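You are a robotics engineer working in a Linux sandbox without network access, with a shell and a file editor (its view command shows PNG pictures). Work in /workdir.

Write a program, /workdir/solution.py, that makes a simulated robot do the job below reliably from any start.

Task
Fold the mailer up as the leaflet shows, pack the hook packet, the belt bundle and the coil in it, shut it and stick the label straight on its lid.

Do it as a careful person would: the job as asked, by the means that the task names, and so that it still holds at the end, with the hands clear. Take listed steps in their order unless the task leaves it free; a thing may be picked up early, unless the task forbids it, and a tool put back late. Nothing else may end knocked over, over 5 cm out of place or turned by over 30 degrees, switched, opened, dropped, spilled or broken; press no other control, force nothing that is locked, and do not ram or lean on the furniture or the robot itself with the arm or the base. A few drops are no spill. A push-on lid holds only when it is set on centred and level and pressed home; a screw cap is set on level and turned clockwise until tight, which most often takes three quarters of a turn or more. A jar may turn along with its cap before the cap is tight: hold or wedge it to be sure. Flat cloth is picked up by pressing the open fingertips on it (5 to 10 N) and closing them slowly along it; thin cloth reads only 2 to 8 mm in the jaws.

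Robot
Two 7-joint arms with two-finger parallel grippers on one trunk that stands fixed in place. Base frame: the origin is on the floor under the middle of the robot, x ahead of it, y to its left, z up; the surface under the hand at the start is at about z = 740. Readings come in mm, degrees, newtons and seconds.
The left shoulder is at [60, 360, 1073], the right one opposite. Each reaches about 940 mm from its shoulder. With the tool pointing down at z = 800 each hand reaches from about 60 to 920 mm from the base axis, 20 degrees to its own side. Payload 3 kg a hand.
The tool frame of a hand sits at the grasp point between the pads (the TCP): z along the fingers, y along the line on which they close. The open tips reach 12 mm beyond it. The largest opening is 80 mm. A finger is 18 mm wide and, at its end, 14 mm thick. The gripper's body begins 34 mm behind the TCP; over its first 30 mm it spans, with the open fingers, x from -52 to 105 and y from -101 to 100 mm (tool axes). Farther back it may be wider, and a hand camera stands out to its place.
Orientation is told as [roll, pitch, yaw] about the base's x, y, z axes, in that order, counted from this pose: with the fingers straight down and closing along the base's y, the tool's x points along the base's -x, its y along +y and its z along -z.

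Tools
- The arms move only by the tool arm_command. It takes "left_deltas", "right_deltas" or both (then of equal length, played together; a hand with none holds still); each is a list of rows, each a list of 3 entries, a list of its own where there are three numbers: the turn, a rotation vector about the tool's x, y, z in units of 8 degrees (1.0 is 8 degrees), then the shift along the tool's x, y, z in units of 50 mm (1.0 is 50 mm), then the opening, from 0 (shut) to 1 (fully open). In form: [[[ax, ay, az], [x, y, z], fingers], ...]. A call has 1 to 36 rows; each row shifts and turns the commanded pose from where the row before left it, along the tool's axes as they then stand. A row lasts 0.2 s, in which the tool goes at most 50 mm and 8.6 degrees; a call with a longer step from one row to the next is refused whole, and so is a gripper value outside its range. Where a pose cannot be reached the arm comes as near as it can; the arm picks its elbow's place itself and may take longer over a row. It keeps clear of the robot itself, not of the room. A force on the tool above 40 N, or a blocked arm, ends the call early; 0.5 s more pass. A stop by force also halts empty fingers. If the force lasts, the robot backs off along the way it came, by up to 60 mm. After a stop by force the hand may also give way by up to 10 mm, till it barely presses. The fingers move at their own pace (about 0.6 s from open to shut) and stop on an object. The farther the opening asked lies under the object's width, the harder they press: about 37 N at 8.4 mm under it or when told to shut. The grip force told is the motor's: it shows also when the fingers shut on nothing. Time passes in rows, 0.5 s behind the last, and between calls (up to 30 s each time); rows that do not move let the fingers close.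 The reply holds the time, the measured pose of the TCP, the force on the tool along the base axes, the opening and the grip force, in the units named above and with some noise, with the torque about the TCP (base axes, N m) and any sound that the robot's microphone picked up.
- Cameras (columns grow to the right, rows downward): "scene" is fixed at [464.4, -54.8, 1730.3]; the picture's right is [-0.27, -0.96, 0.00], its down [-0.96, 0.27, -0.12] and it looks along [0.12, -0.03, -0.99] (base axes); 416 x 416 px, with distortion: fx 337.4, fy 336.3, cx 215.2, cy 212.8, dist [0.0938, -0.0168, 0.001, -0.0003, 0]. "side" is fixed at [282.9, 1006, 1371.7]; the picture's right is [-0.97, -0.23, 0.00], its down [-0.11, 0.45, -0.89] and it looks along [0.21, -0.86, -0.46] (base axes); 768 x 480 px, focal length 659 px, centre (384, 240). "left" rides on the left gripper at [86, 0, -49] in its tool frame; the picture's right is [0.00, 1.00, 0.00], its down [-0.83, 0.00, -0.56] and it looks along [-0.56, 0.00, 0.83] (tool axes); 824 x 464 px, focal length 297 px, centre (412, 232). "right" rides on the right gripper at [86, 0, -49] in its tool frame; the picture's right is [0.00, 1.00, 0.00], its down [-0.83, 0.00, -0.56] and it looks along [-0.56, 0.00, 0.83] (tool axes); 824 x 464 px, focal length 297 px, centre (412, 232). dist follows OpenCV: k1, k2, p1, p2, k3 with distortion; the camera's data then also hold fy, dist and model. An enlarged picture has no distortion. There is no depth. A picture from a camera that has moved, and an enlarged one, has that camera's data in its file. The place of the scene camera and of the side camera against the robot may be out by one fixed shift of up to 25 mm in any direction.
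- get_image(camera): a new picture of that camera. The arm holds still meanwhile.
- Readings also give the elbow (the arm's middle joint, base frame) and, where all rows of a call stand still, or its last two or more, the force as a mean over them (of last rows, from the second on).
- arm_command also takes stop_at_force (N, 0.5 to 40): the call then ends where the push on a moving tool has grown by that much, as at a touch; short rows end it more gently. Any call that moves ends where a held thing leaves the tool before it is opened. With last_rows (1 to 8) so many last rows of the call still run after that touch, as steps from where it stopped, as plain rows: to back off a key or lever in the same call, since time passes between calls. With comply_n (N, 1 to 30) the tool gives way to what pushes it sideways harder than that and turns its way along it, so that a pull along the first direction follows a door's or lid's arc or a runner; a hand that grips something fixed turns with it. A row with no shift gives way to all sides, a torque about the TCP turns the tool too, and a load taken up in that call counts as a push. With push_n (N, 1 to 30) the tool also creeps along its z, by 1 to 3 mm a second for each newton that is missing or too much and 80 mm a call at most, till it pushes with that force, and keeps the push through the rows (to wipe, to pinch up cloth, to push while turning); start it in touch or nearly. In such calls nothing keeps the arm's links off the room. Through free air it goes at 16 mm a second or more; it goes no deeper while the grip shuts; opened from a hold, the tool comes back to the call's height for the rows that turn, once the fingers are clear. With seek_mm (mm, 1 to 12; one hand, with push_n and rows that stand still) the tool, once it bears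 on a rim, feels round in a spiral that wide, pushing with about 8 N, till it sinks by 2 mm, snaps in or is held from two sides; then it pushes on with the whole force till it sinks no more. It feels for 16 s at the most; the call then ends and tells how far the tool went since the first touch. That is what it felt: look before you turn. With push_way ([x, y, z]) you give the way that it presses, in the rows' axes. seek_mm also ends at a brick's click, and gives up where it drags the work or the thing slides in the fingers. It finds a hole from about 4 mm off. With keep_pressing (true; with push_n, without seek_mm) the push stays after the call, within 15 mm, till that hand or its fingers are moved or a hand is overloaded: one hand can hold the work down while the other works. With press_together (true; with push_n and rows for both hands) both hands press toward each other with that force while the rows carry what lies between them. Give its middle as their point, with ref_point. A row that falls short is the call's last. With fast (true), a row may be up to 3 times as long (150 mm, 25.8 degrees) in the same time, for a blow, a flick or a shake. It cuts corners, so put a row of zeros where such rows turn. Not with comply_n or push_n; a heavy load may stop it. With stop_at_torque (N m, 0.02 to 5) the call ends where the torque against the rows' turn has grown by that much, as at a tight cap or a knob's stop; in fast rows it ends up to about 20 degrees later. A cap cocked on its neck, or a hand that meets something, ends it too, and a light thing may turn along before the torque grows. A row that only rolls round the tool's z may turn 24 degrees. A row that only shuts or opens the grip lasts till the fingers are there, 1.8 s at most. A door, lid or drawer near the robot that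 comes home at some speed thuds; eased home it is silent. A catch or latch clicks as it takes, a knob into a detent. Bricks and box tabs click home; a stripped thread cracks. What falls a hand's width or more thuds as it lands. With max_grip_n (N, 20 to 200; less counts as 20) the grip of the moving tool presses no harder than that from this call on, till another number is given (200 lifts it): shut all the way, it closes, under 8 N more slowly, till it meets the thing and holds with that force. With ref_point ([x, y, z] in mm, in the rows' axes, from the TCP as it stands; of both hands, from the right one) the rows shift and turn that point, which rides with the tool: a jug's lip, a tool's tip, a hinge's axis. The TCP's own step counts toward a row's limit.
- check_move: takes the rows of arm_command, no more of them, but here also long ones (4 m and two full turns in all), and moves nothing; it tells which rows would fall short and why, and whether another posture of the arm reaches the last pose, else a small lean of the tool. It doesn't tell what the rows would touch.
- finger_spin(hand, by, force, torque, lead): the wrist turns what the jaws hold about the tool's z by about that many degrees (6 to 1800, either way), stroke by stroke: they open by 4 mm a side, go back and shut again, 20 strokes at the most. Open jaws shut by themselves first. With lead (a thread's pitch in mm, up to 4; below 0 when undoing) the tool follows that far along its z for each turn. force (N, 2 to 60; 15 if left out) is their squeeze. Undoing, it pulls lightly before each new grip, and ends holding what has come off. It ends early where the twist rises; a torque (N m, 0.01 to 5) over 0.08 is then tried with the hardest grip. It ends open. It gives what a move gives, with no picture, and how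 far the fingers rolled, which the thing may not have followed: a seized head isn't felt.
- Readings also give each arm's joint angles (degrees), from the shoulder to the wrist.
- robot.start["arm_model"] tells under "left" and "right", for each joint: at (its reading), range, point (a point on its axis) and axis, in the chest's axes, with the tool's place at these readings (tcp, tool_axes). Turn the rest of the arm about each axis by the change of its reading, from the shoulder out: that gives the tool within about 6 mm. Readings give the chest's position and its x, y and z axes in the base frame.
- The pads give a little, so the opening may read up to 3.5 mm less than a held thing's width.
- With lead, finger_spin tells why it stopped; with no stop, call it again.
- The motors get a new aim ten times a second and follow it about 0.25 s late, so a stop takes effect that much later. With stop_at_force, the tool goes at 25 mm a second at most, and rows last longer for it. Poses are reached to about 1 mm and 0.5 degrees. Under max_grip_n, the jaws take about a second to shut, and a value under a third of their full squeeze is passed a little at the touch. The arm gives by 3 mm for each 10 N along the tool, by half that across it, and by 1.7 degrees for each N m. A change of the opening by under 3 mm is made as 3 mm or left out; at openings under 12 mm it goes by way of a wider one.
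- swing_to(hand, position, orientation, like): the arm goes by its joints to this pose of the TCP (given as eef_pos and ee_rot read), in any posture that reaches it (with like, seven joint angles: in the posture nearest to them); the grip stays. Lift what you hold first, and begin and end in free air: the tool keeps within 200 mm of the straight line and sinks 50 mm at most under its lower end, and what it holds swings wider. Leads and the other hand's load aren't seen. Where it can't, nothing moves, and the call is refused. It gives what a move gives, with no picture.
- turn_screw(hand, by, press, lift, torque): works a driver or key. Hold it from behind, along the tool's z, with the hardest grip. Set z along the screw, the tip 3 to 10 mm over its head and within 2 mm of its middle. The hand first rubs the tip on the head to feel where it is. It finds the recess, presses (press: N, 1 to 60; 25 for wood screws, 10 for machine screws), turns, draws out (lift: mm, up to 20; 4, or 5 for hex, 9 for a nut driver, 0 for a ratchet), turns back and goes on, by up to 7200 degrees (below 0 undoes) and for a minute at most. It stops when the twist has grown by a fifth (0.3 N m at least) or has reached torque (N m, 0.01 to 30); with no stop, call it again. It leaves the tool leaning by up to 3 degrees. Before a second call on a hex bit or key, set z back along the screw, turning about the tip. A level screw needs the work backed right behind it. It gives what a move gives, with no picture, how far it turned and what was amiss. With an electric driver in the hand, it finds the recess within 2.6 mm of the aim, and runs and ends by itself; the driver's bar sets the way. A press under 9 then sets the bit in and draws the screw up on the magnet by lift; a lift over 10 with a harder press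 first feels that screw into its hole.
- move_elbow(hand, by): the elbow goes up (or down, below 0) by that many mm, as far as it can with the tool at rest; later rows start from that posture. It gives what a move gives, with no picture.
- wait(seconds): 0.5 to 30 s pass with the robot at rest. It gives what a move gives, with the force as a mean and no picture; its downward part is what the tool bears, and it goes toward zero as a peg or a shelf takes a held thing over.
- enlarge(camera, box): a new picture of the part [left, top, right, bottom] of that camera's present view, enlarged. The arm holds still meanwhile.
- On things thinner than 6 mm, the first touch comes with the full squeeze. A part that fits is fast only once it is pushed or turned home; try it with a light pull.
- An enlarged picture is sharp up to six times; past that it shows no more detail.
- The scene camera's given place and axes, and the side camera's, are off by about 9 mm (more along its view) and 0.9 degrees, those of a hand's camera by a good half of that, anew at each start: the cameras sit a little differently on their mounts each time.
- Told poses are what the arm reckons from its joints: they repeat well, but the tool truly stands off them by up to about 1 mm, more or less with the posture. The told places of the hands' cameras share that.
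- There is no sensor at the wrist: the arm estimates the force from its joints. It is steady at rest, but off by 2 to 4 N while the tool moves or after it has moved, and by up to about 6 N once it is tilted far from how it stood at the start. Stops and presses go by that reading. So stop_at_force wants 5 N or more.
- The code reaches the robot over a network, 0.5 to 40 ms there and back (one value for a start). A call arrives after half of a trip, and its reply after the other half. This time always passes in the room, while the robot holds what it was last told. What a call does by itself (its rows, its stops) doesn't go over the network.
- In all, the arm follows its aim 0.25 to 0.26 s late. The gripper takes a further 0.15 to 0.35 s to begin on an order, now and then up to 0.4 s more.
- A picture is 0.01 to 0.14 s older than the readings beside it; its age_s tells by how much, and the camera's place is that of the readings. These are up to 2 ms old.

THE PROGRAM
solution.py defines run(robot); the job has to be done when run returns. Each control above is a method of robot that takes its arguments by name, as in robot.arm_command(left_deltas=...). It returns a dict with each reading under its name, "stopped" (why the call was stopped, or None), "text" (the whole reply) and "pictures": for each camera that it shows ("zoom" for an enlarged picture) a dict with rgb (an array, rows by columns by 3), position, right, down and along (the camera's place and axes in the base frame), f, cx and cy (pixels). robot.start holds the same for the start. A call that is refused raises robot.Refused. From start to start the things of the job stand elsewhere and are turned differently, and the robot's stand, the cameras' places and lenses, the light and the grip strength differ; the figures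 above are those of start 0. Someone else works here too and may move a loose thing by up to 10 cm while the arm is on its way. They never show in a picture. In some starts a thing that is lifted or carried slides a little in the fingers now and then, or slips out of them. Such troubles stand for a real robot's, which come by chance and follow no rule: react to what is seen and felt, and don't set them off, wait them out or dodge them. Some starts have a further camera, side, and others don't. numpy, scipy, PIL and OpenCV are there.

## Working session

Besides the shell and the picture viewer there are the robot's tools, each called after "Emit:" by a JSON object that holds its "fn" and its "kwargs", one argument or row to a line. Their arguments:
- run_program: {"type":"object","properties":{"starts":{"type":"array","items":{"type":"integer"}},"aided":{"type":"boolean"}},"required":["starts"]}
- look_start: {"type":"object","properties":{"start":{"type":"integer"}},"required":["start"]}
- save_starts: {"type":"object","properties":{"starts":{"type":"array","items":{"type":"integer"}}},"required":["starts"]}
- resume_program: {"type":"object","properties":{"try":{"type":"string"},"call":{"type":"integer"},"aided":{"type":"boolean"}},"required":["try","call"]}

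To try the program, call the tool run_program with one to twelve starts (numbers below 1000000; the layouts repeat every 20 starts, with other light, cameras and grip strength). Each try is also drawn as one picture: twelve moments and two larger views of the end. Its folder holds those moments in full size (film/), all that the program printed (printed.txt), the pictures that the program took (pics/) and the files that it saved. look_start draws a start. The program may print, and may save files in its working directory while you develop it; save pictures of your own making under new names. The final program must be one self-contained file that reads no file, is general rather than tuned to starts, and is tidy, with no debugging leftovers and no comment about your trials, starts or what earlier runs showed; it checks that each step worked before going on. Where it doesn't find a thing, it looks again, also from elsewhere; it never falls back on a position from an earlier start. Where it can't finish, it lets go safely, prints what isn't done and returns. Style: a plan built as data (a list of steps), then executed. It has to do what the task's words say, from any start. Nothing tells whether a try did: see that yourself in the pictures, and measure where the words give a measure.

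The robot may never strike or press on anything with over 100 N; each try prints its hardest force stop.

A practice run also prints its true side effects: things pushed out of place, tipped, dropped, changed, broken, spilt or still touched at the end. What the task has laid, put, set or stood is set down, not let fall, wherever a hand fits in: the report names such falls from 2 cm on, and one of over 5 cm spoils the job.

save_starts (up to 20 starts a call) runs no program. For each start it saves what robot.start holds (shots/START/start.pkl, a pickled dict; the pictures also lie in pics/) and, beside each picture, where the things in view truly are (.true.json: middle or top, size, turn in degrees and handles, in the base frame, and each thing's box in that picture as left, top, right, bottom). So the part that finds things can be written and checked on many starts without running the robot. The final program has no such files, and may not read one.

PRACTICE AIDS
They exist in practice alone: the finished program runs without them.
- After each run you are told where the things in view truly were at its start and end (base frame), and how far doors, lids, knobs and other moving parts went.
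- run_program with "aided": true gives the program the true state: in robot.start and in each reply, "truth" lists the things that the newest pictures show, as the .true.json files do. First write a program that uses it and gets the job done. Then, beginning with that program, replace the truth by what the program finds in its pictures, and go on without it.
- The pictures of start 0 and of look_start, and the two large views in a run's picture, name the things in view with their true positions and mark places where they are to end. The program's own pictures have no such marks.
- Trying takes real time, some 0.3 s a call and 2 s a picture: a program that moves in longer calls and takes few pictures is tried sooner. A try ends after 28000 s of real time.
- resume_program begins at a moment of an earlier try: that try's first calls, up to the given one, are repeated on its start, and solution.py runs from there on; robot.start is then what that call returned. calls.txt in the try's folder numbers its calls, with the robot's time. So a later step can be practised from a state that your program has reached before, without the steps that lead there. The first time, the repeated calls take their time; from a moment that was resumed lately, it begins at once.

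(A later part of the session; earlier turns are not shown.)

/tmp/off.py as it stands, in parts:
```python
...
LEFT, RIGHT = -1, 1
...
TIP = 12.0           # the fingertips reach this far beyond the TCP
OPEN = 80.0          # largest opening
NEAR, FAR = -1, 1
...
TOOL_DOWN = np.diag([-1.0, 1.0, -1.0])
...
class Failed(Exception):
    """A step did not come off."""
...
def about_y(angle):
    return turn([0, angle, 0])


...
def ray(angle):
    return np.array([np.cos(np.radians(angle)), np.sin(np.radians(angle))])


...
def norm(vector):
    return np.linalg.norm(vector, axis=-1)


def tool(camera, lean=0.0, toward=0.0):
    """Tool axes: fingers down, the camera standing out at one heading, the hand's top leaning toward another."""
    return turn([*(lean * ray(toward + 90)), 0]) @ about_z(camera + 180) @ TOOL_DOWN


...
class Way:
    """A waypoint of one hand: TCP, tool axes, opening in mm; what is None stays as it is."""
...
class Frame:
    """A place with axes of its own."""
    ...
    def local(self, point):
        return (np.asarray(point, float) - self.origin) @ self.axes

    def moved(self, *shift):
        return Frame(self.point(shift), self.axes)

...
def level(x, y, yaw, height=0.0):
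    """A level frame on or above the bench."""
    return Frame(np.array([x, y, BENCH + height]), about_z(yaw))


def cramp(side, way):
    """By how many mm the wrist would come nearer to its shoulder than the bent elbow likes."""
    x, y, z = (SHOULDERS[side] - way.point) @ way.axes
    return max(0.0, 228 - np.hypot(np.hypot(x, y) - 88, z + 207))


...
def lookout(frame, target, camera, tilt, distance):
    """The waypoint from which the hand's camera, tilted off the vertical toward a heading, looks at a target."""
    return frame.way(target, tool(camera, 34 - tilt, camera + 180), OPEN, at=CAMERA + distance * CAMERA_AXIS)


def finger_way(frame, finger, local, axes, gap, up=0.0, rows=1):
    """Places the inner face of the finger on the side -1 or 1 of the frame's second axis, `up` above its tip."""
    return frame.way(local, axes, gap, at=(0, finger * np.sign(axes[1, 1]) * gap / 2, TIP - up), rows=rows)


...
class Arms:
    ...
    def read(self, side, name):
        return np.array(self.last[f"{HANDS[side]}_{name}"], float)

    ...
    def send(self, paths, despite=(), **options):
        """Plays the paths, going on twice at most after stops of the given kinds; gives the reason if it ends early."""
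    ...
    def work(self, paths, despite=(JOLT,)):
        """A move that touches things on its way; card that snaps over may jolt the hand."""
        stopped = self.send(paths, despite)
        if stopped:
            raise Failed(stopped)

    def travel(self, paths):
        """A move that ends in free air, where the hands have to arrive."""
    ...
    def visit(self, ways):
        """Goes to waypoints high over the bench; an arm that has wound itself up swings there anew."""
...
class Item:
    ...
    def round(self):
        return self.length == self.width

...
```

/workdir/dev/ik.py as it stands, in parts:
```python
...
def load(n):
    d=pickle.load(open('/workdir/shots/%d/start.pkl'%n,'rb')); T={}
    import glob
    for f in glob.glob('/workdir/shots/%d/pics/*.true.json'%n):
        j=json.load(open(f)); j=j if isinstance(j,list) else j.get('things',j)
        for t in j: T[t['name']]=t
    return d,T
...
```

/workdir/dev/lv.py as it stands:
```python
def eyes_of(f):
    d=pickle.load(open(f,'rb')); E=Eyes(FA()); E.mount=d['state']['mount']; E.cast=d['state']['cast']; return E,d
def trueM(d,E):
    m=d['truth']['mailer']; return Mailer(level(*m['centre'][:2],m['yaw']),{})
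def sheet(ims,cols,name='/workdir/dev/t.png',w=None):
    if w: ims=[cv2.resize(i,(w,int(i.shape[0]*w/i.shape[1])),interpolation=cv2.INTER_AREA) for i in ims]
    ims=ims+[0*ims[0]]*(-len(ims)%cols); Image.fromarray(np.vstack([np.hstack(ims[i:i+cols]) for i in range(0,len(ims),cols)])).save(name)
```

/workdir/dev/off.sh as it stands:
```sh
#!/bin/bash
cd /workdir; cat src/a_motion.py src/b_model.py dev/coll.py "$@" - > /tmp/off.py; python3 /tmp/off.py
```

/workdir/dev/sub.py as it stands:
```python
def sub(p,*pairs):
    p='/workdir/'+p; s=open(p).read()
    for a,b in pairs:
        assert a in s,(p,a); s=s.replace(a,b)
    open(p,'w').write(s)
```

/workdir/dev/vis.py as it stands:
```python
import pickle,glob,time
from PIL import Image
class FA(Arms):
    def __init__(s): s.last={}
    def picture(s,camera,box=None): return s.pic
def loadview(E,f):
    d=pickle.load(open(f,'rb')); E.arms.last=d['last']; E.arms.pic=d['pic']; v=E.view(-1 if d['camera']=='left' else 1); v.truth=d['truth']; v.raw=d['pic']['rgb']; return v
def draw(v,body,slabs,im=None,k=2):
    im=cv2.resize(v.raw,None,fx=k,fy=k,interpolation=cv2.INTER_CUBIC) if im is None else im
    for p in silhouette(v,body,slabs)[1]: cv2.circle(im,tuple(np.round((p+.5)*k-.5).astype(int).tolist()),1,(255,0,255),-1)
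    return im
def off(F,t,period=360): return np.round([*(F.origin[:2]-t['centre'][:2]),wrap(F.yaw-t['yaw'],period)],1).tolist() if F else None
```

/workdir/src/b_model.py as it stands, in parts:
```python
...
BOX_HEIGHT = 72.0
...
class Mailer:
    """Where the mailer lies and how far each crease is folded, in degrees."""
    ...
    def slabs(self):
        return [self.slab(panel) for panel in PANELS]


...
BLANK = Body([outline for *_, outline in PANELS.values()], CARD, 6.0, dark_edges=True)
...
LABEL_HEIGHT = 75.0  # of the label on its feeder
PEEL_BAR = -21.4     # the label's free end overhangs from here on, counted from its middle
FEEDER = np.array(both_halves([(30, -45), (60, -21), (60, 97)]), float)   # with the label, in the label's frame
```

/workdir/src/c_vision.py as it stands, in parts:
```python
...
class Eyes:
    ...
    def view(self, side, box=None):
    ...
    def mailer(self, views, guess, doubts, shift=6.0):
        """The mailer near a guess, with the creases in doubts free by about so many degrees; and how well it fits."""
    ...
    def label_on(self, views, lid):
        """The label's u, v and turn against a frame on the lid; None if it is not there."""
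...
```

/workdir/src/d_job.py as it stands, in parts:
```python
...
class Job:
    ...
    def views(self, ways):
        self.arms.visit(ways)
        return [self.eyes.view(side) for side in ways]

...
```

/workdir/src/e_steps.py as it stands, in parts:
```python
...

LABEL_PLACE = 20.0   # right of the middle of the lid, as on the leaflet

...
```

View /workdir/dev/t.png

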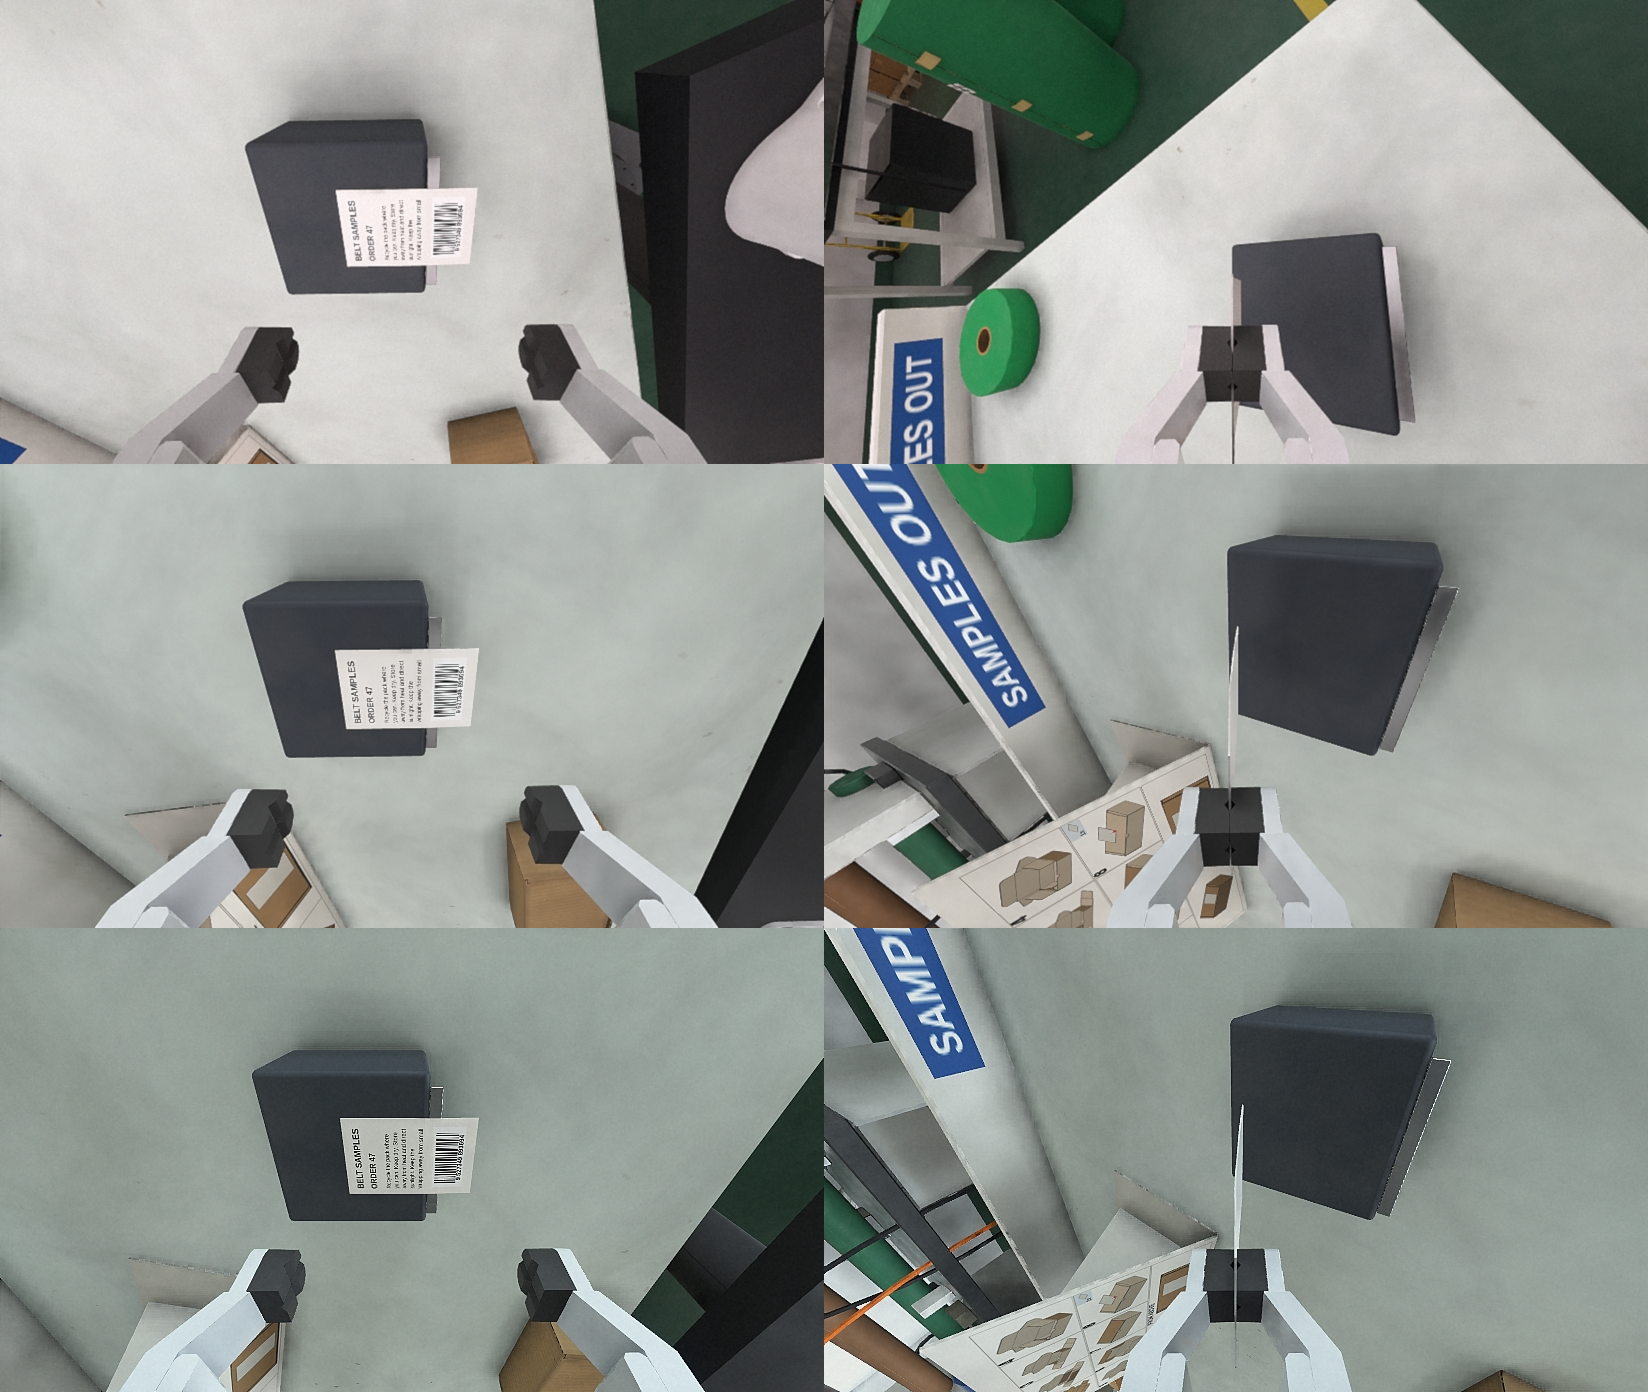

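```bash
cd /workdir; dev/off.sh <<'E'
import pickle,glob
def moves(run):
    f=open(f'/workdir/runs/{run}/moves.pkl','rb'); o=[]
    while True:
        try: o.append(pickle.load(f))
        except EOFError: return o
for run in ('078_start8','078_start13','078_start7'):
    print(run)
    ms=[m for m in moves(run) if 'label' in m['where']]
    L0=None
    for m in ms[:14]:
        r=m['reply']; P=np.array(r['right_eef_pos']); A=Rotation.from_euler('xyz',r['right_ee_rot'],degrees=True).as_matrix()@TOOL_DOWN
        t=m['truth'].get('label'); b=m['truth'].get('mailer')
        if t:
            if L0 is None: L0=level(*t['centre'][:2],t['yaw'],75)
            o='%s tool %s'%(m['where'][:14],Frame(P,A).local(t['centre']).round(1))
            if 'peel' in m['where']: o+=' tcp in label0 %s aim %s'%(L0.local(P).round(1),L0.local(m['aim'][1][0]).round(1))
            elif b: B=level(*b['centre'][:2],b['yaw'],72); o+=' in box %s tcp %s'%(B.local(t['centre']).round(1),B.local(P).round(1))
            print('  ',o,t['yaw'],t['tilt'],t.get('size'))
print(t)
E
```

```text
078_start8
   stick_label:15 tool [313.8 107.7 159.5] in box [490.6 -36.4   2.7] tcp [220.1  56.6 234.5] -114.0 0 [60.0, 90.0, 0.0]
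   views:871/peel tool [-27.3  -1.5 117.3] tcp in label0 [ 19.3  -1.7 118.6] aim [ 19.4  -1.1 118.5] -114.0 0 [60.0, 90.0, 0.0]
   peel_label:151 tool [-40.   -5.   37.1] tcp in label0 [  1.8 -30.1  45.5] aim [  1.3 -30.3  45. ] -114.0 0 [60.0, 90.0, 0.0]
   peel_label:151 tool [-17.7   2.6  17. ] tcp in label0 [ 1.2 -3.4 35.6] aim [ 1.3 -2.9 35.7] -114.0 0 [60.0, 90.0, 0.0]
   peel_label:152 tool [-18.3 -26.1  16.9] tcp in label0 [  1.2 -28.2  22.9] aim [  1.3 -31.1  20.6] -114.0 0 [60.0, 90.0, 0.0]
   peel_label:152 tool [-29.6   2.1  28.1] tcp in label0 [  1.2  28.7 120.7] aim [  1.3  29.5 120. ] -114.0 65 [60.0, 90.0, 0.0]
   lay_label:1535 tool [-29.    3.1  27.6] in box [19.4 11.  87.7] tcp [ 20.6 -15.  118.2] -93.0 51 [60.0, 90.0, 0.0]
   lay_label:1536 tool [ -6.4 -28.4   4.3] in box [20.6  9.1 11.7] tcp [ 22.2 -18.3  22.3] -93.0 3 [60.0, 90.0, 0.0]
   lay_label:1538 tool [ -1.2 -16.9  -0.7] in box [20.7  9.7 18.7] tcp [21.9 -7.  20.8] -92.0 21 [60.0, 90.0, 0.0]
   lay_label:1539 tool [ -2.3 -16.6   0.8] in box [20.7  9.7 10.7] tcp [21.4 -6.6 14.5] -92.0 3 [60.0, 90.0, 0.0]
   lay_label:1540 tool [-12.  -23.2  11.4] in box [20.4 -4.6 -2.3] tcp [ 21.4 -26.3  16.2] -94.0 3 [60.0, 90.0, 0.0]
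   lay_label:1541 tool [-43.5 -29.8  41.5] in box [20.4 -5.6 -2.3] tcp [ 22.6 -28.8  60.6] -94.0 3 [60.0, 90.0, 0.0]
   lay_label:1544 tool [-24.8   1.5  22.7] in box [20.4 -5.6 -2.3] tcp [ 22.4 -30.4  20.4] -94.0 3 [60.0, 90.0, 0.0]
   lay_label:1544 tool [-4.6  1.6 22.5] in box [20.4 -4.6 -2.3] tcp [22.  -9.2 20.2] -94.0 3 [60.0, 90.0, 0.0]
078_start13
   stick_label:15 tool [195.1 -78.1 190. ] in box [360.6 132.7   2.7] tcp [219.7  50.3 234.3] -102.0 0 [60.0, 90.0, 0.0]
   views:871/peel tool [-24.9  -0.3 117.4] tcp in label0 [ 17.1  -0.5 118.5] aim [ 16.5  -0.6 118.5] -102.0 0 [60.0, 90.0, 0.0]
   peel_label:151 tool [ 0.6 -5.7 54. ] tcp in label0 [ -0.7 -30.3  44.8] aim [ -0.7 -30.4  45. ] -102.0 0 [60.0, 90.0, 0.0]
   peel_label:151 tool [ 0.3  3.3 26. ] tcp in label0 [-0.5 -4.1 36.2] aim [-0.6 -3.  35.7] -102.0 0 [60.0, 90.0, 0.0]
   peel_label:152 tool [  0.2 -15.9   2.8] tcp in label0 [ -0.6 -28.6  24.5] aim [ -0.7 -31.3  20.6] -103.0 79 [60.0, 90.0, 0.0]
   peel_label:152 tool [ 0.6  2.2 47.1] tcp in label0 [ -0.9  28.7 119.3] aim [ -0.4  29.3 120. ] -102.0 65 [60.0, 90.0, 0.0]
   lay_label:1535 tool [ 0.3  3.4 47.3] in box [20.5 15.7 82.7] tcp [ 20.2 -15.3 118.6] -92.0 50 [60.0, 90.0, 0.0]
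   lay_label:1536 tool [  0.  -28.8  12.9] in box [19.5 15.7 11.7] tcp [ 19.5 -11.7  27.4] -92.0 3 [60.0, 90.0, 0.0]
   lay_label:1538 tool [ -0.6 -14.4   7.4] in box [19.5 14.7 11.7] tcp [20.2  1.1 20.5] -92.0 3 [60.0, 90.0, 0.0]
   lay_label:1539 tool [ -0.4 -14.9   1.9] in box [19.5 15.7  9.7] tcp [20.  1. 13.] -92.0 3 [60.0, 90.0, 0.0]
   lay_label:1540 tool [ -0.4 -21.   15.2] in box [19.   0.7 -2.3] tcp [ 19.6 -18.9  14.6] -92.0 3 [60.0, 90.0, 0.0]
   lay_label:1541 tool [ -1.4 -26.8  59.6] in box [19.   0.7 -2.3] tcp [ 20.5 -20.1  59.7] -92.0 3 [60.0, 90.0, 0.0]
   lay_label:1544 tool [-22.    1.3  21.9] in box [19.   0.7 -2.3] tcp [ 20.5 -21.4  19.5] -92.0 3 [60.0, 90.0, 0.0]
   lay_label:1544 tool [-1.   2.1 22.2] in box [19.   0.7 -2.3] tcp [21.  -0.4 19.9] -92.0 3 [60.0, 90.0, 0.0]
078_start7
   stick_label:15 tool [ 178.7 -206.8  193.8] in box [335.5 265.9   2.7] tcp [220.1  53.1 234.3] -85.0 0 [60.0, 90.0, 0.0]
   views:871/peel tool [-26.   -1.2 117.2] tcp in label0 [ 17.7  -1.6 118.4] aim [ 17.5  -1.4 118.5] -85.0 0 [60.0, 90.0, 0.0]
   peel_label:151 tool [ 0.2 -5.5 54.5] tcp in label0 [ -0.1 -30.5  45.2] aim [ -0.3 -30.3  45. ] -85.0 0 [60.0, 90.0, 0.0]
   peel_label:151 tool [-0.5  2.6 26.2] tcp in label0 [ 0.1 -3.9 36.1] aim [-0.3 -2.8 35.7] -85.0 0 [60.0, 90.0, 0.0]
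   peel_label:152 tool [  0.3 -25.9  19.8] tcp in label0 [ -0.2 -31.2  20. ] aim [ -0.3 -31.1  20.6] -85.0 5 [60.0, 90.0, 0.0]
   peel_label:152 tool [ 0.1  2.  35.1] tcp in label0 [ -0.3  28.5 119.7] aim [ -0.3  29.5 120. ] -85.0 65 [60.0, 90.0, 0.0]
   lay_label:1535 tool [ 0.6  3.5 34.5] in box [20.7  7.1 91.7] tcp [ 20.2 -15.  118.4] -93.0 50 [60.0, 90.0, 0.0]
   lay_label:1536 tool [  0.3 -28.1   4.1] in box [20.8  5.1 14.7] tcp [ 20.6 -22.5  21.6] -93.0 6 [60.0, 90.0, 0.0]
   lay_label:1538 tool [  0.  -23.5   3.5] in box [20.6 10.7 14.7] tcp [ 20.3 -12.3  20.6] -93.0 11 [60.0, 90.0, 0.0]
   lay_label:1539 tool [  0.3 -22.5  -0.3] in box [20.6 10.7 10.7] tcp [ 20.  -11.7  12.5] -93.0 3 [60.0, 90.0, 0.0]
   lay_label:1540 tool [  0.7 -36.   12.3] in box [20.9  2.7 -1.3] tcp [ 19.9 -32.   14.2] -93.0 3 [60.0, 90.0, 0.0]
   lay_label:1541 tool [ -0.  -41.9  57.3] in box [20.9  2.7 -1.3] tcp [ 20.6 -32.9  60.1] -93.0 3 [60.0, 90.0, 0.0]
   lay_label:1544 tool [-37.2  -0.2  22.2] in box [20.9  2.7 -2.3] tcp [ 20.4 -34.5  19.9] -93.0 3 [60.0, 90.0, 0.0]
   lay_label:1544 tool [-16.2   0.9  22.6] in box [19.9  2.7 -2.3] tcp [ 20.7 -13.5  20.3] -93.0 3 [60.0, 90.0, 0.0]
{'name': 'label', 'centre': [464.0, -32.0, 810.0], 'size': [60.0, 90.0, 0.0], 'yaw': -93.0, 'tilt': 3, 'foot_top_z': [808.0, 812.0]}
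```

View /workdir/dev/t2.png

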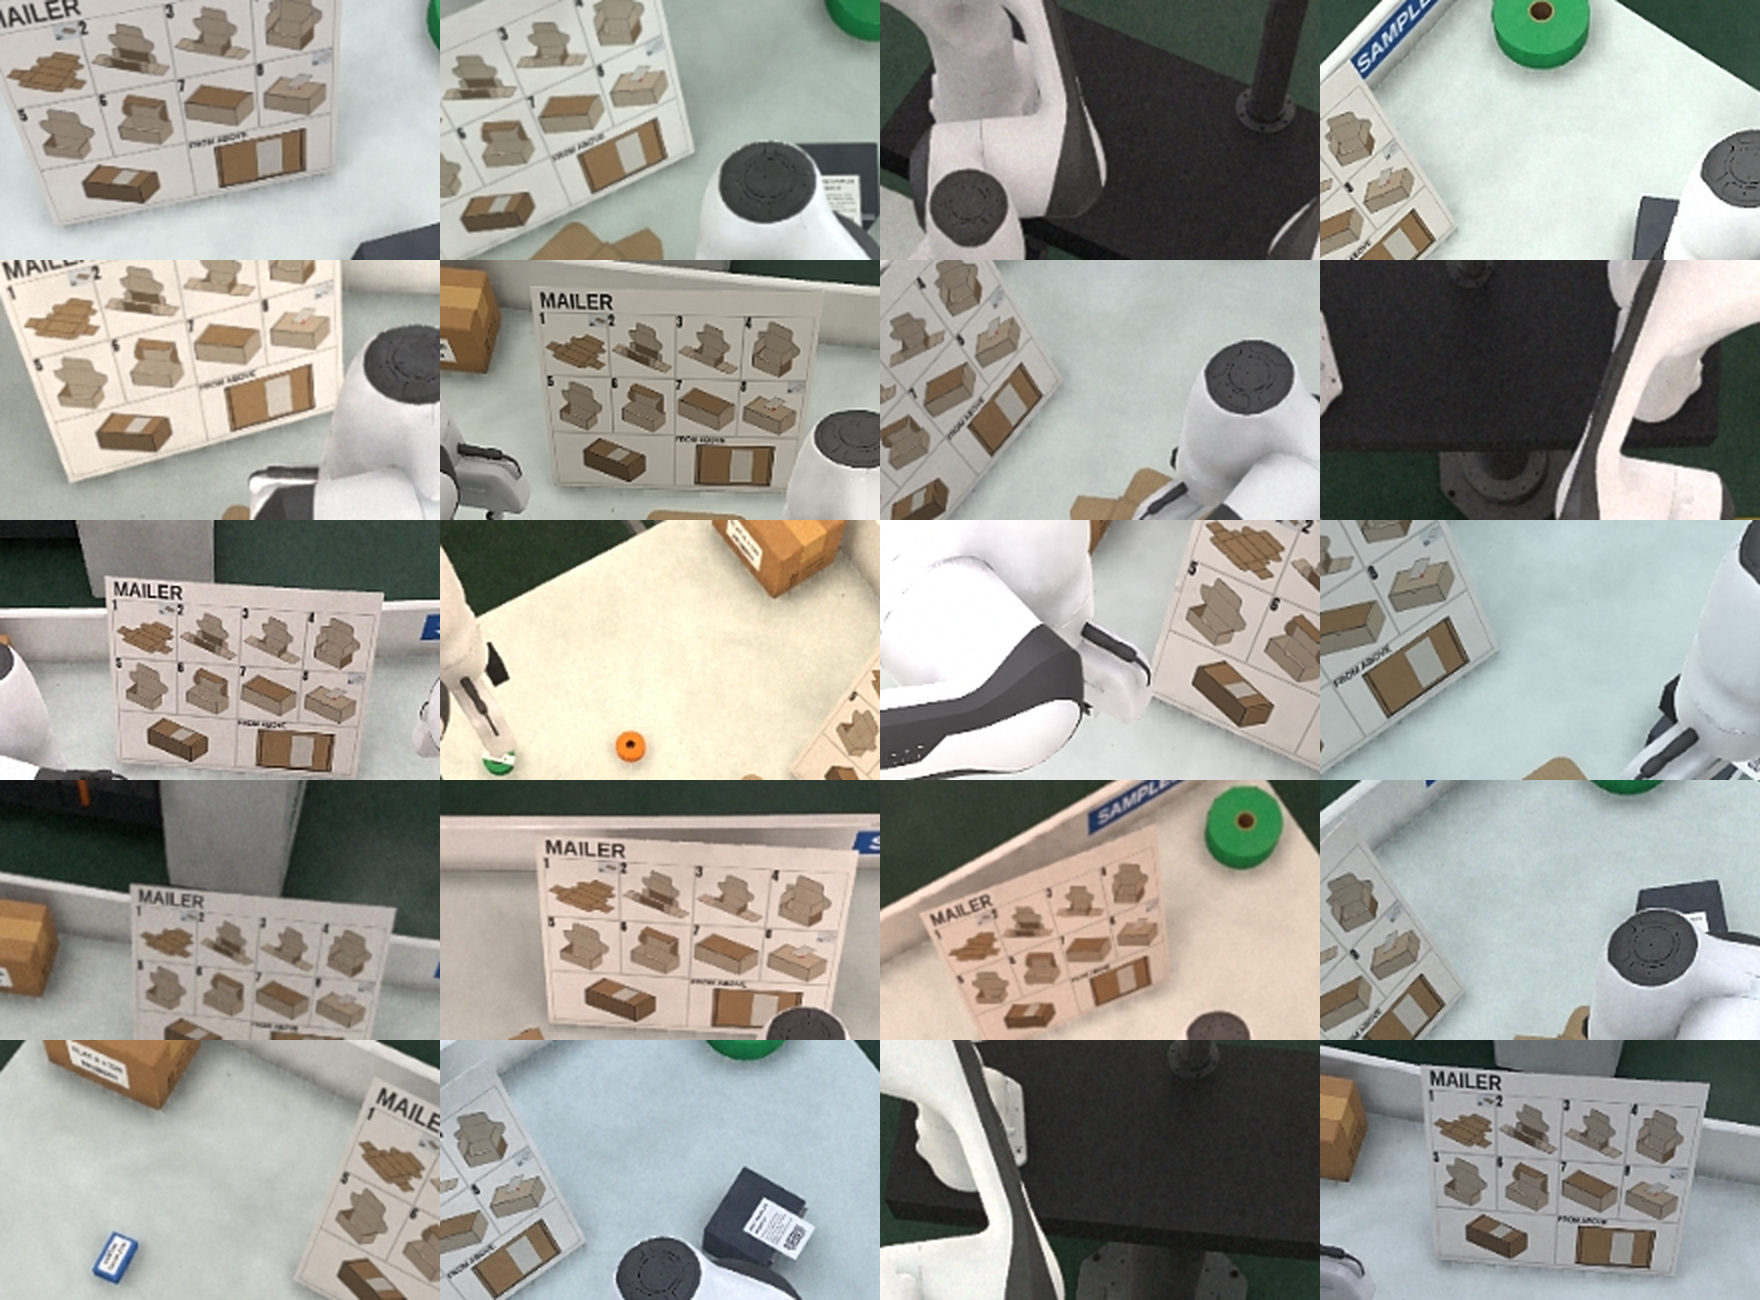

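```bash
cd /workdir; cat > dev/lab.py <<'E'
import pickle,glob,sys
def moves(run):
    f=open(f'/workdir/runs/{run}/moves.pkl','rb'); o=[]
    while True:
        try: o.append(pickle.load(f))
        except EOFError: return o
def lab(run,n=14):
    print(run)
    ms=[m for m in moves(run) if 'label' in m['where'] or 'peel' in m['where']]
    L0=None
    for m in ms[:n]:
        r=m['reply']; P=np.array(r['right_eef_pos']); A=Rotation.from_euler('xyz',r['right_ee_rot'],degrees=True).as_matrix()@TOOL_DOWN
        t=m['truth'].get('label'); b=m['truth'].get('mailer')
        if t:
            if L0 is None: L0=level(*t['centre'][:2],t['yaw'],75); continue
            if 'peel' in m['where']: F=L0
            elif b: F=level(*b['centre'][:2],b['yaw'],72)
            else: continue
            print('  %-14s c %s z %s tip %s F %s w%.1f'%(m['where'][:14],F.local(t['centre']).round(1),(np.array(t['foot_top_z'])-F.origin[2]).round(),F.local(P+12*A[:,2]).round(1),(np.array(r['right_contact_force'])@F.axes).round(),r['right_width']),'d %.1f'%norm(np.array(t['centre'])-P),t['tilt'],'' if F is L0 else b['centre'][:2])
E
ls -d runs/077*; dev/off.sh dev/lab.py <<'E'
for run in ('078_start8','078_start13','078_start7'): lab(run,11)
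for run in ('077_start5','077_start14'): lab(run)
E
```

```text
runs/077_start14
runs/077_start5
runs/077_start8
078_start8
  views:871/peel c [ 0.   0.  -0.3] z [-1.  1.] tip [ 20.1  -1.7 106.6] F [ 1. -0. -0.] w77.7 d 120.5 0 
  peel_label:151 c [ 0.   0.  -0.3] z [-1.  1.] tip [ 10.3 -26.1  38. ] F [2. 1. 2.] w63.8 d 54.8 0 
  peel_label:151 c [ 0.7  5.8 12.7] z [-0. 25.] tip [ 9.7  0.5 28.1] F [ 1.  2. -1.] w63.8 d 24.7 0 
  peel_label:152 c [ 0.3  6.7 13.7] z [-0. 27.] tip [  9.7 -24.1  15.5] F [ 3. 11.  7.] w0.4 d 36.1 0 
  peel_label:152 c [ 0.3 46.1 83.7] z [ 44. 125.] tip [  9.7  32.6 113.2] F [ 3. -0. -0.] w0.4 d 40.9 65 
  lay_label:1535 c [19.4 11.  87.7] z [ 53. 122.] tip [ 29.1  -9.  112.2] F [ 4. -1.  0.] w0.4 d 40.1 51 [455.0, -12.0]
  lay_label:1536 c [20.6  9.1 11.7] z [-3. 27.] tip [ 30.7 -19.1  13.9] F [2. 0. 4.] w0.4 d 29.4 3 [449.0, -10.0]
  lay_label:1538 c [20.7  9.7 18.7] z [-2. 40.] tip [30.3 -8.  12.3] F [ 1.  1. -0.] w24.4 d 16.9 21 [449.0, -11.0]
  lay_label:1539 c [20.7  9.7 10.7] z [-2. 25.] tip [29.9 -7.5  6.1] F [ 6. -5. 15.] w24.4 d 16.7 3 [449.0, -11.0]
  lay_label:1540 c [20.4 -4.6 -2.3] z [-5.  1.] tip [ 29.8 -26.8   7.7] F [ 2.  5. 13.] w64.7 d 28.5 3 [453.0, -11.0]
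078_start13
  views:871/peel c [ 0.   0.  -0.3] z [-1.  1.] tip [ 17.9  -0.5 106.5] F [-2.  2.  4.] w78.0 d 120.0 0 
  peel_label:151 c [ 0.   0.  -0.3] z [-1.  1.] tip [ -0.7 -24.7  34.2] F [-2. -0.  1.] w63.9 d 54.3 0 
  peel_label:151 c [-0.1  5.1 11.7] z [-0. 25.] tip [-0.4  1.5 25.6] F [-2. -3.  6.] w64.1 d 26.2 0 
  peel_label:152 c [ -0.2 -13.3  29.7] z [-0. 59.] tip [ -0.5 -22.8  14. ] F [-2. 10. 14.] w1.7 d 16.2 79 
  peel_label:152 c [-0.2 49.  76.7] z [ 37. 118.] tip [ -0.9  34.4 108.7] F [-2.  0.  0.] w0.3 d 47.2 65 
  lay_label:1535 c [20.5 15.7 82.7] z [ 49. 117.] tip [ 20.2  -6.8 110.1] F [-2.  2.  1.] w0.3 d 47.4 50 [457.0, -13.0]
  lay_label:1536 c [19.5 15.7 11.7] z [-3. 27.] tip [ 19.5 -12.9  15.5] F [-1.  4. 18.] w0.3 d 31.6 3 [446.0, -13.0]
  lay_label:1538 c [19.5 14.7 11.7] z [-3. 27.] tip [20.2 -0.1  8.6] F [-3. -0.  0.] w24.5 d 16.2 3 [443.0, -13.0]
  lay_label:1539 c [19.5 15.7  9.7] z [-3. 23.] tip [20.  -0.2  1.1] F [-1. -2. 11.] w24.0 d 15.1 3 [443.0, -13.0]
  lay_label:1540 c [19.   0.7 -2.3] z [-4. -0.] tip [ 19.5 -20.    2.6] F [-4.  4.  9.] w64.6 d 25.9 3 [445.0, -13.0]
078_start7
  views:871/peel c [ 0.   0.  -0.3] z [-1.  1.] tip [ 18.6  -1.5 106.4] F [-1. -0.  1.] w77.6 d 120.0 0 
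  peel_label:151 c [ 0.   0.  -0.3] z [-1.  1.] tip [ -0.1 -24.9  34.6] F [0. 3. 1.] w64.0 d 54.8 0 
  peel_label:151 c [-0.5  6.1 11.7] z [-0. 25.] tip [ 0.   1.7 25.5] F [-1. -4.  3.] w64.0 d 26.4 0 
  peel_label:152 c [ 0.1  1.  14.7] z [-0. 30.] tip [ -0.2 -25.6   9.4] F [1. 3. 1.] w0.4 d 32.6 5 
  peel_label:152 c [-0.2 43.2 87.7] z [ 48. 129.] tip [ -0.3  34.2 109.1] F [-1.  1. -1.] w0.4 d 35.2 65 
  lay_label:1535 c [20.7  7.1 91.7] z [ 58. 126.] tip [ 20.2  -6.4 110. ] F [-2.  2.  0.] w0.4 d 34.6 50 [462.0, -12.0]
  lay_label:1536 c [20.8  5.1 14.7] z [-2. 32.] tip [ 20.6 -23.7   9.7] F [-0.  1.  0.] w0.4 d 28.4 6 [460.0, -12.0]
  lay_label:1538 c [20.6 10.7 14.7] z [-2. 32.] tip [ 20.3 -13.5   8.7] F [ 1.  2. -1.] w24.6 d 23.8 11 [461.0, -12.0]
  lay_label:1539 c [20.6 10.7 10.7] z [-3. 25.] tip [ 20.  -12.8   0.6] F [-0. -1.  8.] w23.8 d 22.5 3 [461.0, -12.0]
  lay_label:1540 c [20.9  2.7 -1.3] z [-3. -0.] tip [ 19.9 -33.1   2.2] F [-2.  5.  6.] w64.0 d 38.1 3 [463.0, -12.0]
077_start5
  views:871/peel c [ 0.   0.  -0.3] z [-1.  1.] tip [ 21.3  -1.6 106.6] F [ 0. -0. -0.] w80.0 d 120.7 0 
  w:1719/peel_la c [ 0.   0.  -0.3] z [-1.  1.] tip [  0.8 -24.   25.5] F [3. 1. 2.] w63.9 d 47.1 0 
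  w:1719/peel_la c [ 0.2  5.4 12.7] z [-0. 25.] tip [ 1.5  2.9 25.7] F [ 2.  1. -0.] w63.9 d 24.9 0 
  w:1719/peel_la c [ 0.2  5.4 13.7] z [-0. 27.] tip [  1.3 -24.1  11.4] F [3. 5. 2.] w0.3 d 36.4 0 
  w:1719/peel_la c [-0.8  8.  94.7] z [ 55. 135.] tip [  1.1  -4.  119.9] F [ 1.  0. -2.] w0.3 d 40.0 64 
  peeltest:1723  c [-286.3  114.3  102.7] z [ 69. 138.] tip [-292.2   98.2  125.2] F [3. 1. 1.] w0.3 d 40.2 51 
077_start14
  views:871/peel c [ 0.   0.  -0.3] z [-1.  1.] tip [ 20.   -0.5 106.5] F [1. 1. 1.] w80.0 d 120.3 0 
  w:1719/peel_la c [ 0.   0.  -0.3] z [-1.  1.] tip [  1.9 -27.1  24.5] F [1. 0. 0.] w64.0 d 47.3 0 
  w:1719/peel_la c [ 0.8  5.6 12.7] z [-0. 25.] tip [ 0.2  2.1 26.5] F [ 1. -1.  1.] w64.0 d 26.0 0 
  w:1719/peel_la c [ 1.  -8.  25.7] z [-0. 52.] tip [  0.4 -23.3  11.5] F [3. 5. 6.] w0.4 d 21.7 60 
  w:1719/peel_la c [ 0.4  7.8 93.7] z [ 54. 134.] tip [  0.5  -4.9 120.3] F [ 3. -0. -1.] w0.4 d 41.5 64 
  peeltest:1723  c [-293.6  -87.3  102.7] z [ 69. 137.] tip [-283.3 -102.2  125.6] F [2. 3. 1.] w0.4 d 41.2 51 
```

```bash
cd /workdir; python3 - <<'E'
import sys; sys.path.insert(0,'dev')
from sub import sub
s=open('src/e_steps.py').read()
i=s.index('LABEL_PLACE = 20.0')
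s=s[:i]+'''LABEL_PLACE = (20.0, 1.5, BOX_HEIGHT)   # right of the middle of the lid, as on the leaflet
BEND = -15.0         # counted from the label's middle: the line about which its free end bends up
BELOW = 10.0         # the fingertips pinch the free end this far from that line


def label_way(frame, roll, finger, v, z, lean, gap, up=0.0, rows=3):
    """The right hand on the label's middle line, rolled about the line on which its fingers close."""
    way = finger_way(frame, finger, (0, v, z), tool(0, lean, -90), gap, up, rows)
    return replace(way, axes=way.axes @ about_y(roll))


def peel_label(job):
    """Bends the label's free end up with one finger, pinches it and peels it off; gives the hand's roll."""
    arms, eyes, lean = job.arms, job.eyes, 28
    label = eyes.label(job.views({RIGHT: lookout(job.label, (0, 0, 0), 0, 30, 200)}), job.edge)
    if not label:
        raise Failed("there is no label on the feeder")
    arc = [(BEND, 0) + radius * ray(180 - angle)
           for angle, radius in ((0, 29), (17, 28), (33, 26), (49, 24), (90 - lean, BELOW + TIP))]
    roll = min((0, 15, 25, 35, 45), key=lambda roll: cramp(RIGHT, label_way(label, roll, NEAR, -58, 30, lean, 64, TIP)))

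    def way(v, z, gap=64, rows=3):
        return label_way(label, roll, NEAR, v, z, lean, gap, TIP, rows)

    arms.work({RIGHT: [way(-45, 60, rows=1), way(-58, 30, rows=1), Way(rows=2)]})
    arms.work({RIGHT: [way(-58, -9, rows=5), way(-44, -9)] + [way(*place) for place in arc]})
    arms.work({RIGHT: [way(*arc[-1], gap, 2) for gap in range(56, -1, -8)] + [Way(rows=4)]})
    arms.work({RIGHT: [way(-14, 43, 0, 4), way(2, 68, 0, 4), way(30, 120, 0, 6)]})
    left_behind = eyes.label([eyes.view(RIGHT)], job.edge)
    if left_behind and norm(left_behind.origin - label.origin) < 25:
        raise Failed("the label is still on the feeder")
    return roll


def lay_label(job, lid, roll):
    """Sets the hanging label's far end on the lid, swings it down, and holds it there to free the glued finger."""
    arms = job.arms

    def hanging(angle, lean, above=0, gap=0, rows=3):
        v, z = (45, above) + (44.5 - BEND) * ray(180 - angle)
        return label_way(lid, roll, NEAR, v, z, lean, gap, -BELOW, rows)

    def holding(z, gap, rows):
        return label_way(lid, roll, FAR, BEND + 25, z, -6, gap, rows=rows)

    arms.travel({RIGHT: [label_way(lid.moved(220, 0, 0), roll, NEAR, 50, 130, 0, 0), hanging(51, 45, 50, rows=1)]})
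    arms.work({RIGHT: [hanging(51, 45, 8), Way(rows=2)] + [hanging(*tilts) for tilts in (
        (51, 45), (40, 45), (30, 42), (20, 30), (10, 12), (2, 0), (-4, -6))] + [Way(rows=3)]})
    arms.send({RIGHT: [hanging(-4, -6, gap=gap, rows=2) for gap in (8, 16, 24)] + [Way(rows=2)]})
    arms.work({RIGHT: [holding(-4, 24, 6)]})
    arms.work({RIGHT: [holding(-4, gap, 2) for gap in range(28, 68, 4)]})
    arms.travel({RIGHT: [holding(45, 64, 1)]})


def dab_label(job, lid):
    """Presses the label on from end to end."""
    for v in np.linspace(37, -37, 6):
        above, down = (lid.way((0, v, z), tool(-90), 20, rows=rows) for z, rows in ((7, 2), (-6, 6)))
        job.arms.work({RIGHT: [above, down, above]})
    job.arms.travel({RIGHT: [lid.way((0, 0, 100), tool(-90), OPEN)]})


def stick_label(job):
    lid = job.mailer.frame.moved(*LABEL_PLACE)
    job.arms.visit({LEFT: lid.way((-400, 0, 220), tool(180))})
    lay_label(job, lid, peel_label(job))
    dab_label(job, lid)
    found = job.eyes.label_on(job.views({RIGHT: lookout(lid, (0, 0, 0), 0, 15, 200)}), lid)
    print(found)
    job.labelled = found is not None
'''
open('src/e_steps.py','w').write(s)
sub('src/b_model.py',("PEEL_BAR = -21.4     # the label's free end overhangs from here on, counted from its middle\n",""))
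E
grep -h "LOOK" runs/078_start11/log.txt | sed -n 5,9p | cut -c1-300;  grep -h "LOOK" runs/078_start7/log.txt | sed -n 7,9p | cut -c1-300
dev/off.sh src/c_vision.py dev/vis.py dev/lv.py <<'E'
ims=[]
for run,tag in (('078_start11','fold the left ears in'),('078_start7','fold the right ears in')):
    fs=[f for f in sorted(glob.glob(f'/workdir/runs/{run}/v/*.pkl')) if pickle.load(open(f,'rb'))['tag']==tag][:2]
    E,d=eyes_of(fs[0]); vs=[loadview(E,f) for f in fs]; st=d['state']
    g=Mailer(level(st['frame'][0],st['frame'][1],st['frame'][3]),st['folds'])
    m,sh=E.mailer(vs,g,st['doubts']); print(sh,{k:round(v) for k,v in m.folds.items()})
    ims+=[draw(v,BLANK,m.slabs(),k=3)[250:950,750:1650] for v in vs]
sheet(ims,2)
E
```

```text
LOOK True [0.9] 1.5s at [472.7, 190.6, -89.1] off [-1.3, -1.4, -0.1] tilt 0 | ba 90/? li -29/-29 Lbe -39/-36 Rbe -39/-36 | true fr=74 ba=15 li=-29 Lw=4 Lbe=-36 Rbe=-36
LOOK True [0.94] 1.8s at [481.3, 189.0, -90.0] off [-0.7, -1.0, 0.0] tilt 0 | fr 73/75 ba 82/? li -34/-33 Lfe 89/95 Lbe 73/87 | true fr=75 ba=82 li=-33 Lw=4 Lfe=95 Lbe=87 Rbe=-36
LOOK True [0.93] 1.8s at [481.7, 188.9, -89.9] off [-0.3, -1.1, 0.1] tilt 0 | fr 73/75 ba 81/? li -33/-33 Lbe 75/87 | true fr=75 ba=80 li=-33 Lw=4 Lfe=94 Lbe=87 Rbe=-36
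LOOK True [0.93] 1.6s at [481.7, 189.2, -89.6] off [-0.3, -0.8, -0.6] tilt 0 | fr 73/75 ba 81/? li -34/-33 Lbe 75/88 | true fr=75 ba=80 li=-33 Lw=4 Lfe=94 Lbe=88 Rbe=-35
LOOK True [0.94] 1.5s at [481.2, 192.0, -90.2] off [-0.8, -1.0, -0.2] tilt 0 | fr 73/75 ba 83/? li -34/-32 Rfe 93/93 Rbe 87/87 | true fr=75 ba=82 li=-32 Lw=4 Lfe=94 Lbe=88 Rfe=93 Rbe=87
LOOK True [0.84] 1.8s at [475.7, 0.3, -88.2] off [-2.3, -0.7, -0.2] tilt 0 | ba 89/? li -29/-28 Lbe -36/-33 Rbe -37/-33 | true fr=71 ba=15 li=-28 Lw=4 Lbe=-33 Rbe=-33
LOOK True [0.93] 2.1s at [484.1, -1.6, -89.9] off [-1.9, -1.6, 0.1] tilt 0 | fr 72/74 ba 82/? li -32/-31 Lfe 92/97 Lbe 77/87 | true fr=74 ba=81 li=-31 Lw=4 Lfe=97 Lbe=87 Rbe=-33
LOOK True [0.92] 1.5s at [484.4, 1.4, -90.2] off [-0.6, -0.6, -0.2] tilt 0 | fr 72/74 ba 82/? li -32/-31 Rfe 91/95 Rbe 75/86 | true fr=74 ba=81 li=-31 Lw=4 Lfe=97 Lbe=87 Rfe=95 Rbe=86
0.9385474860335196 {'front': 73, 'back': 82, 'lid': -34, ('back ear', -1): 73, ('back ear', 1): -39, ('front ear', -1): 89}
0.91875 {'front': 72, 'back': 82, 'lid': -32, ('back ear', -1): 77, ('back ear', 1): 75, ('front ear', -1): 92, ('front ear', 1): 91}
```

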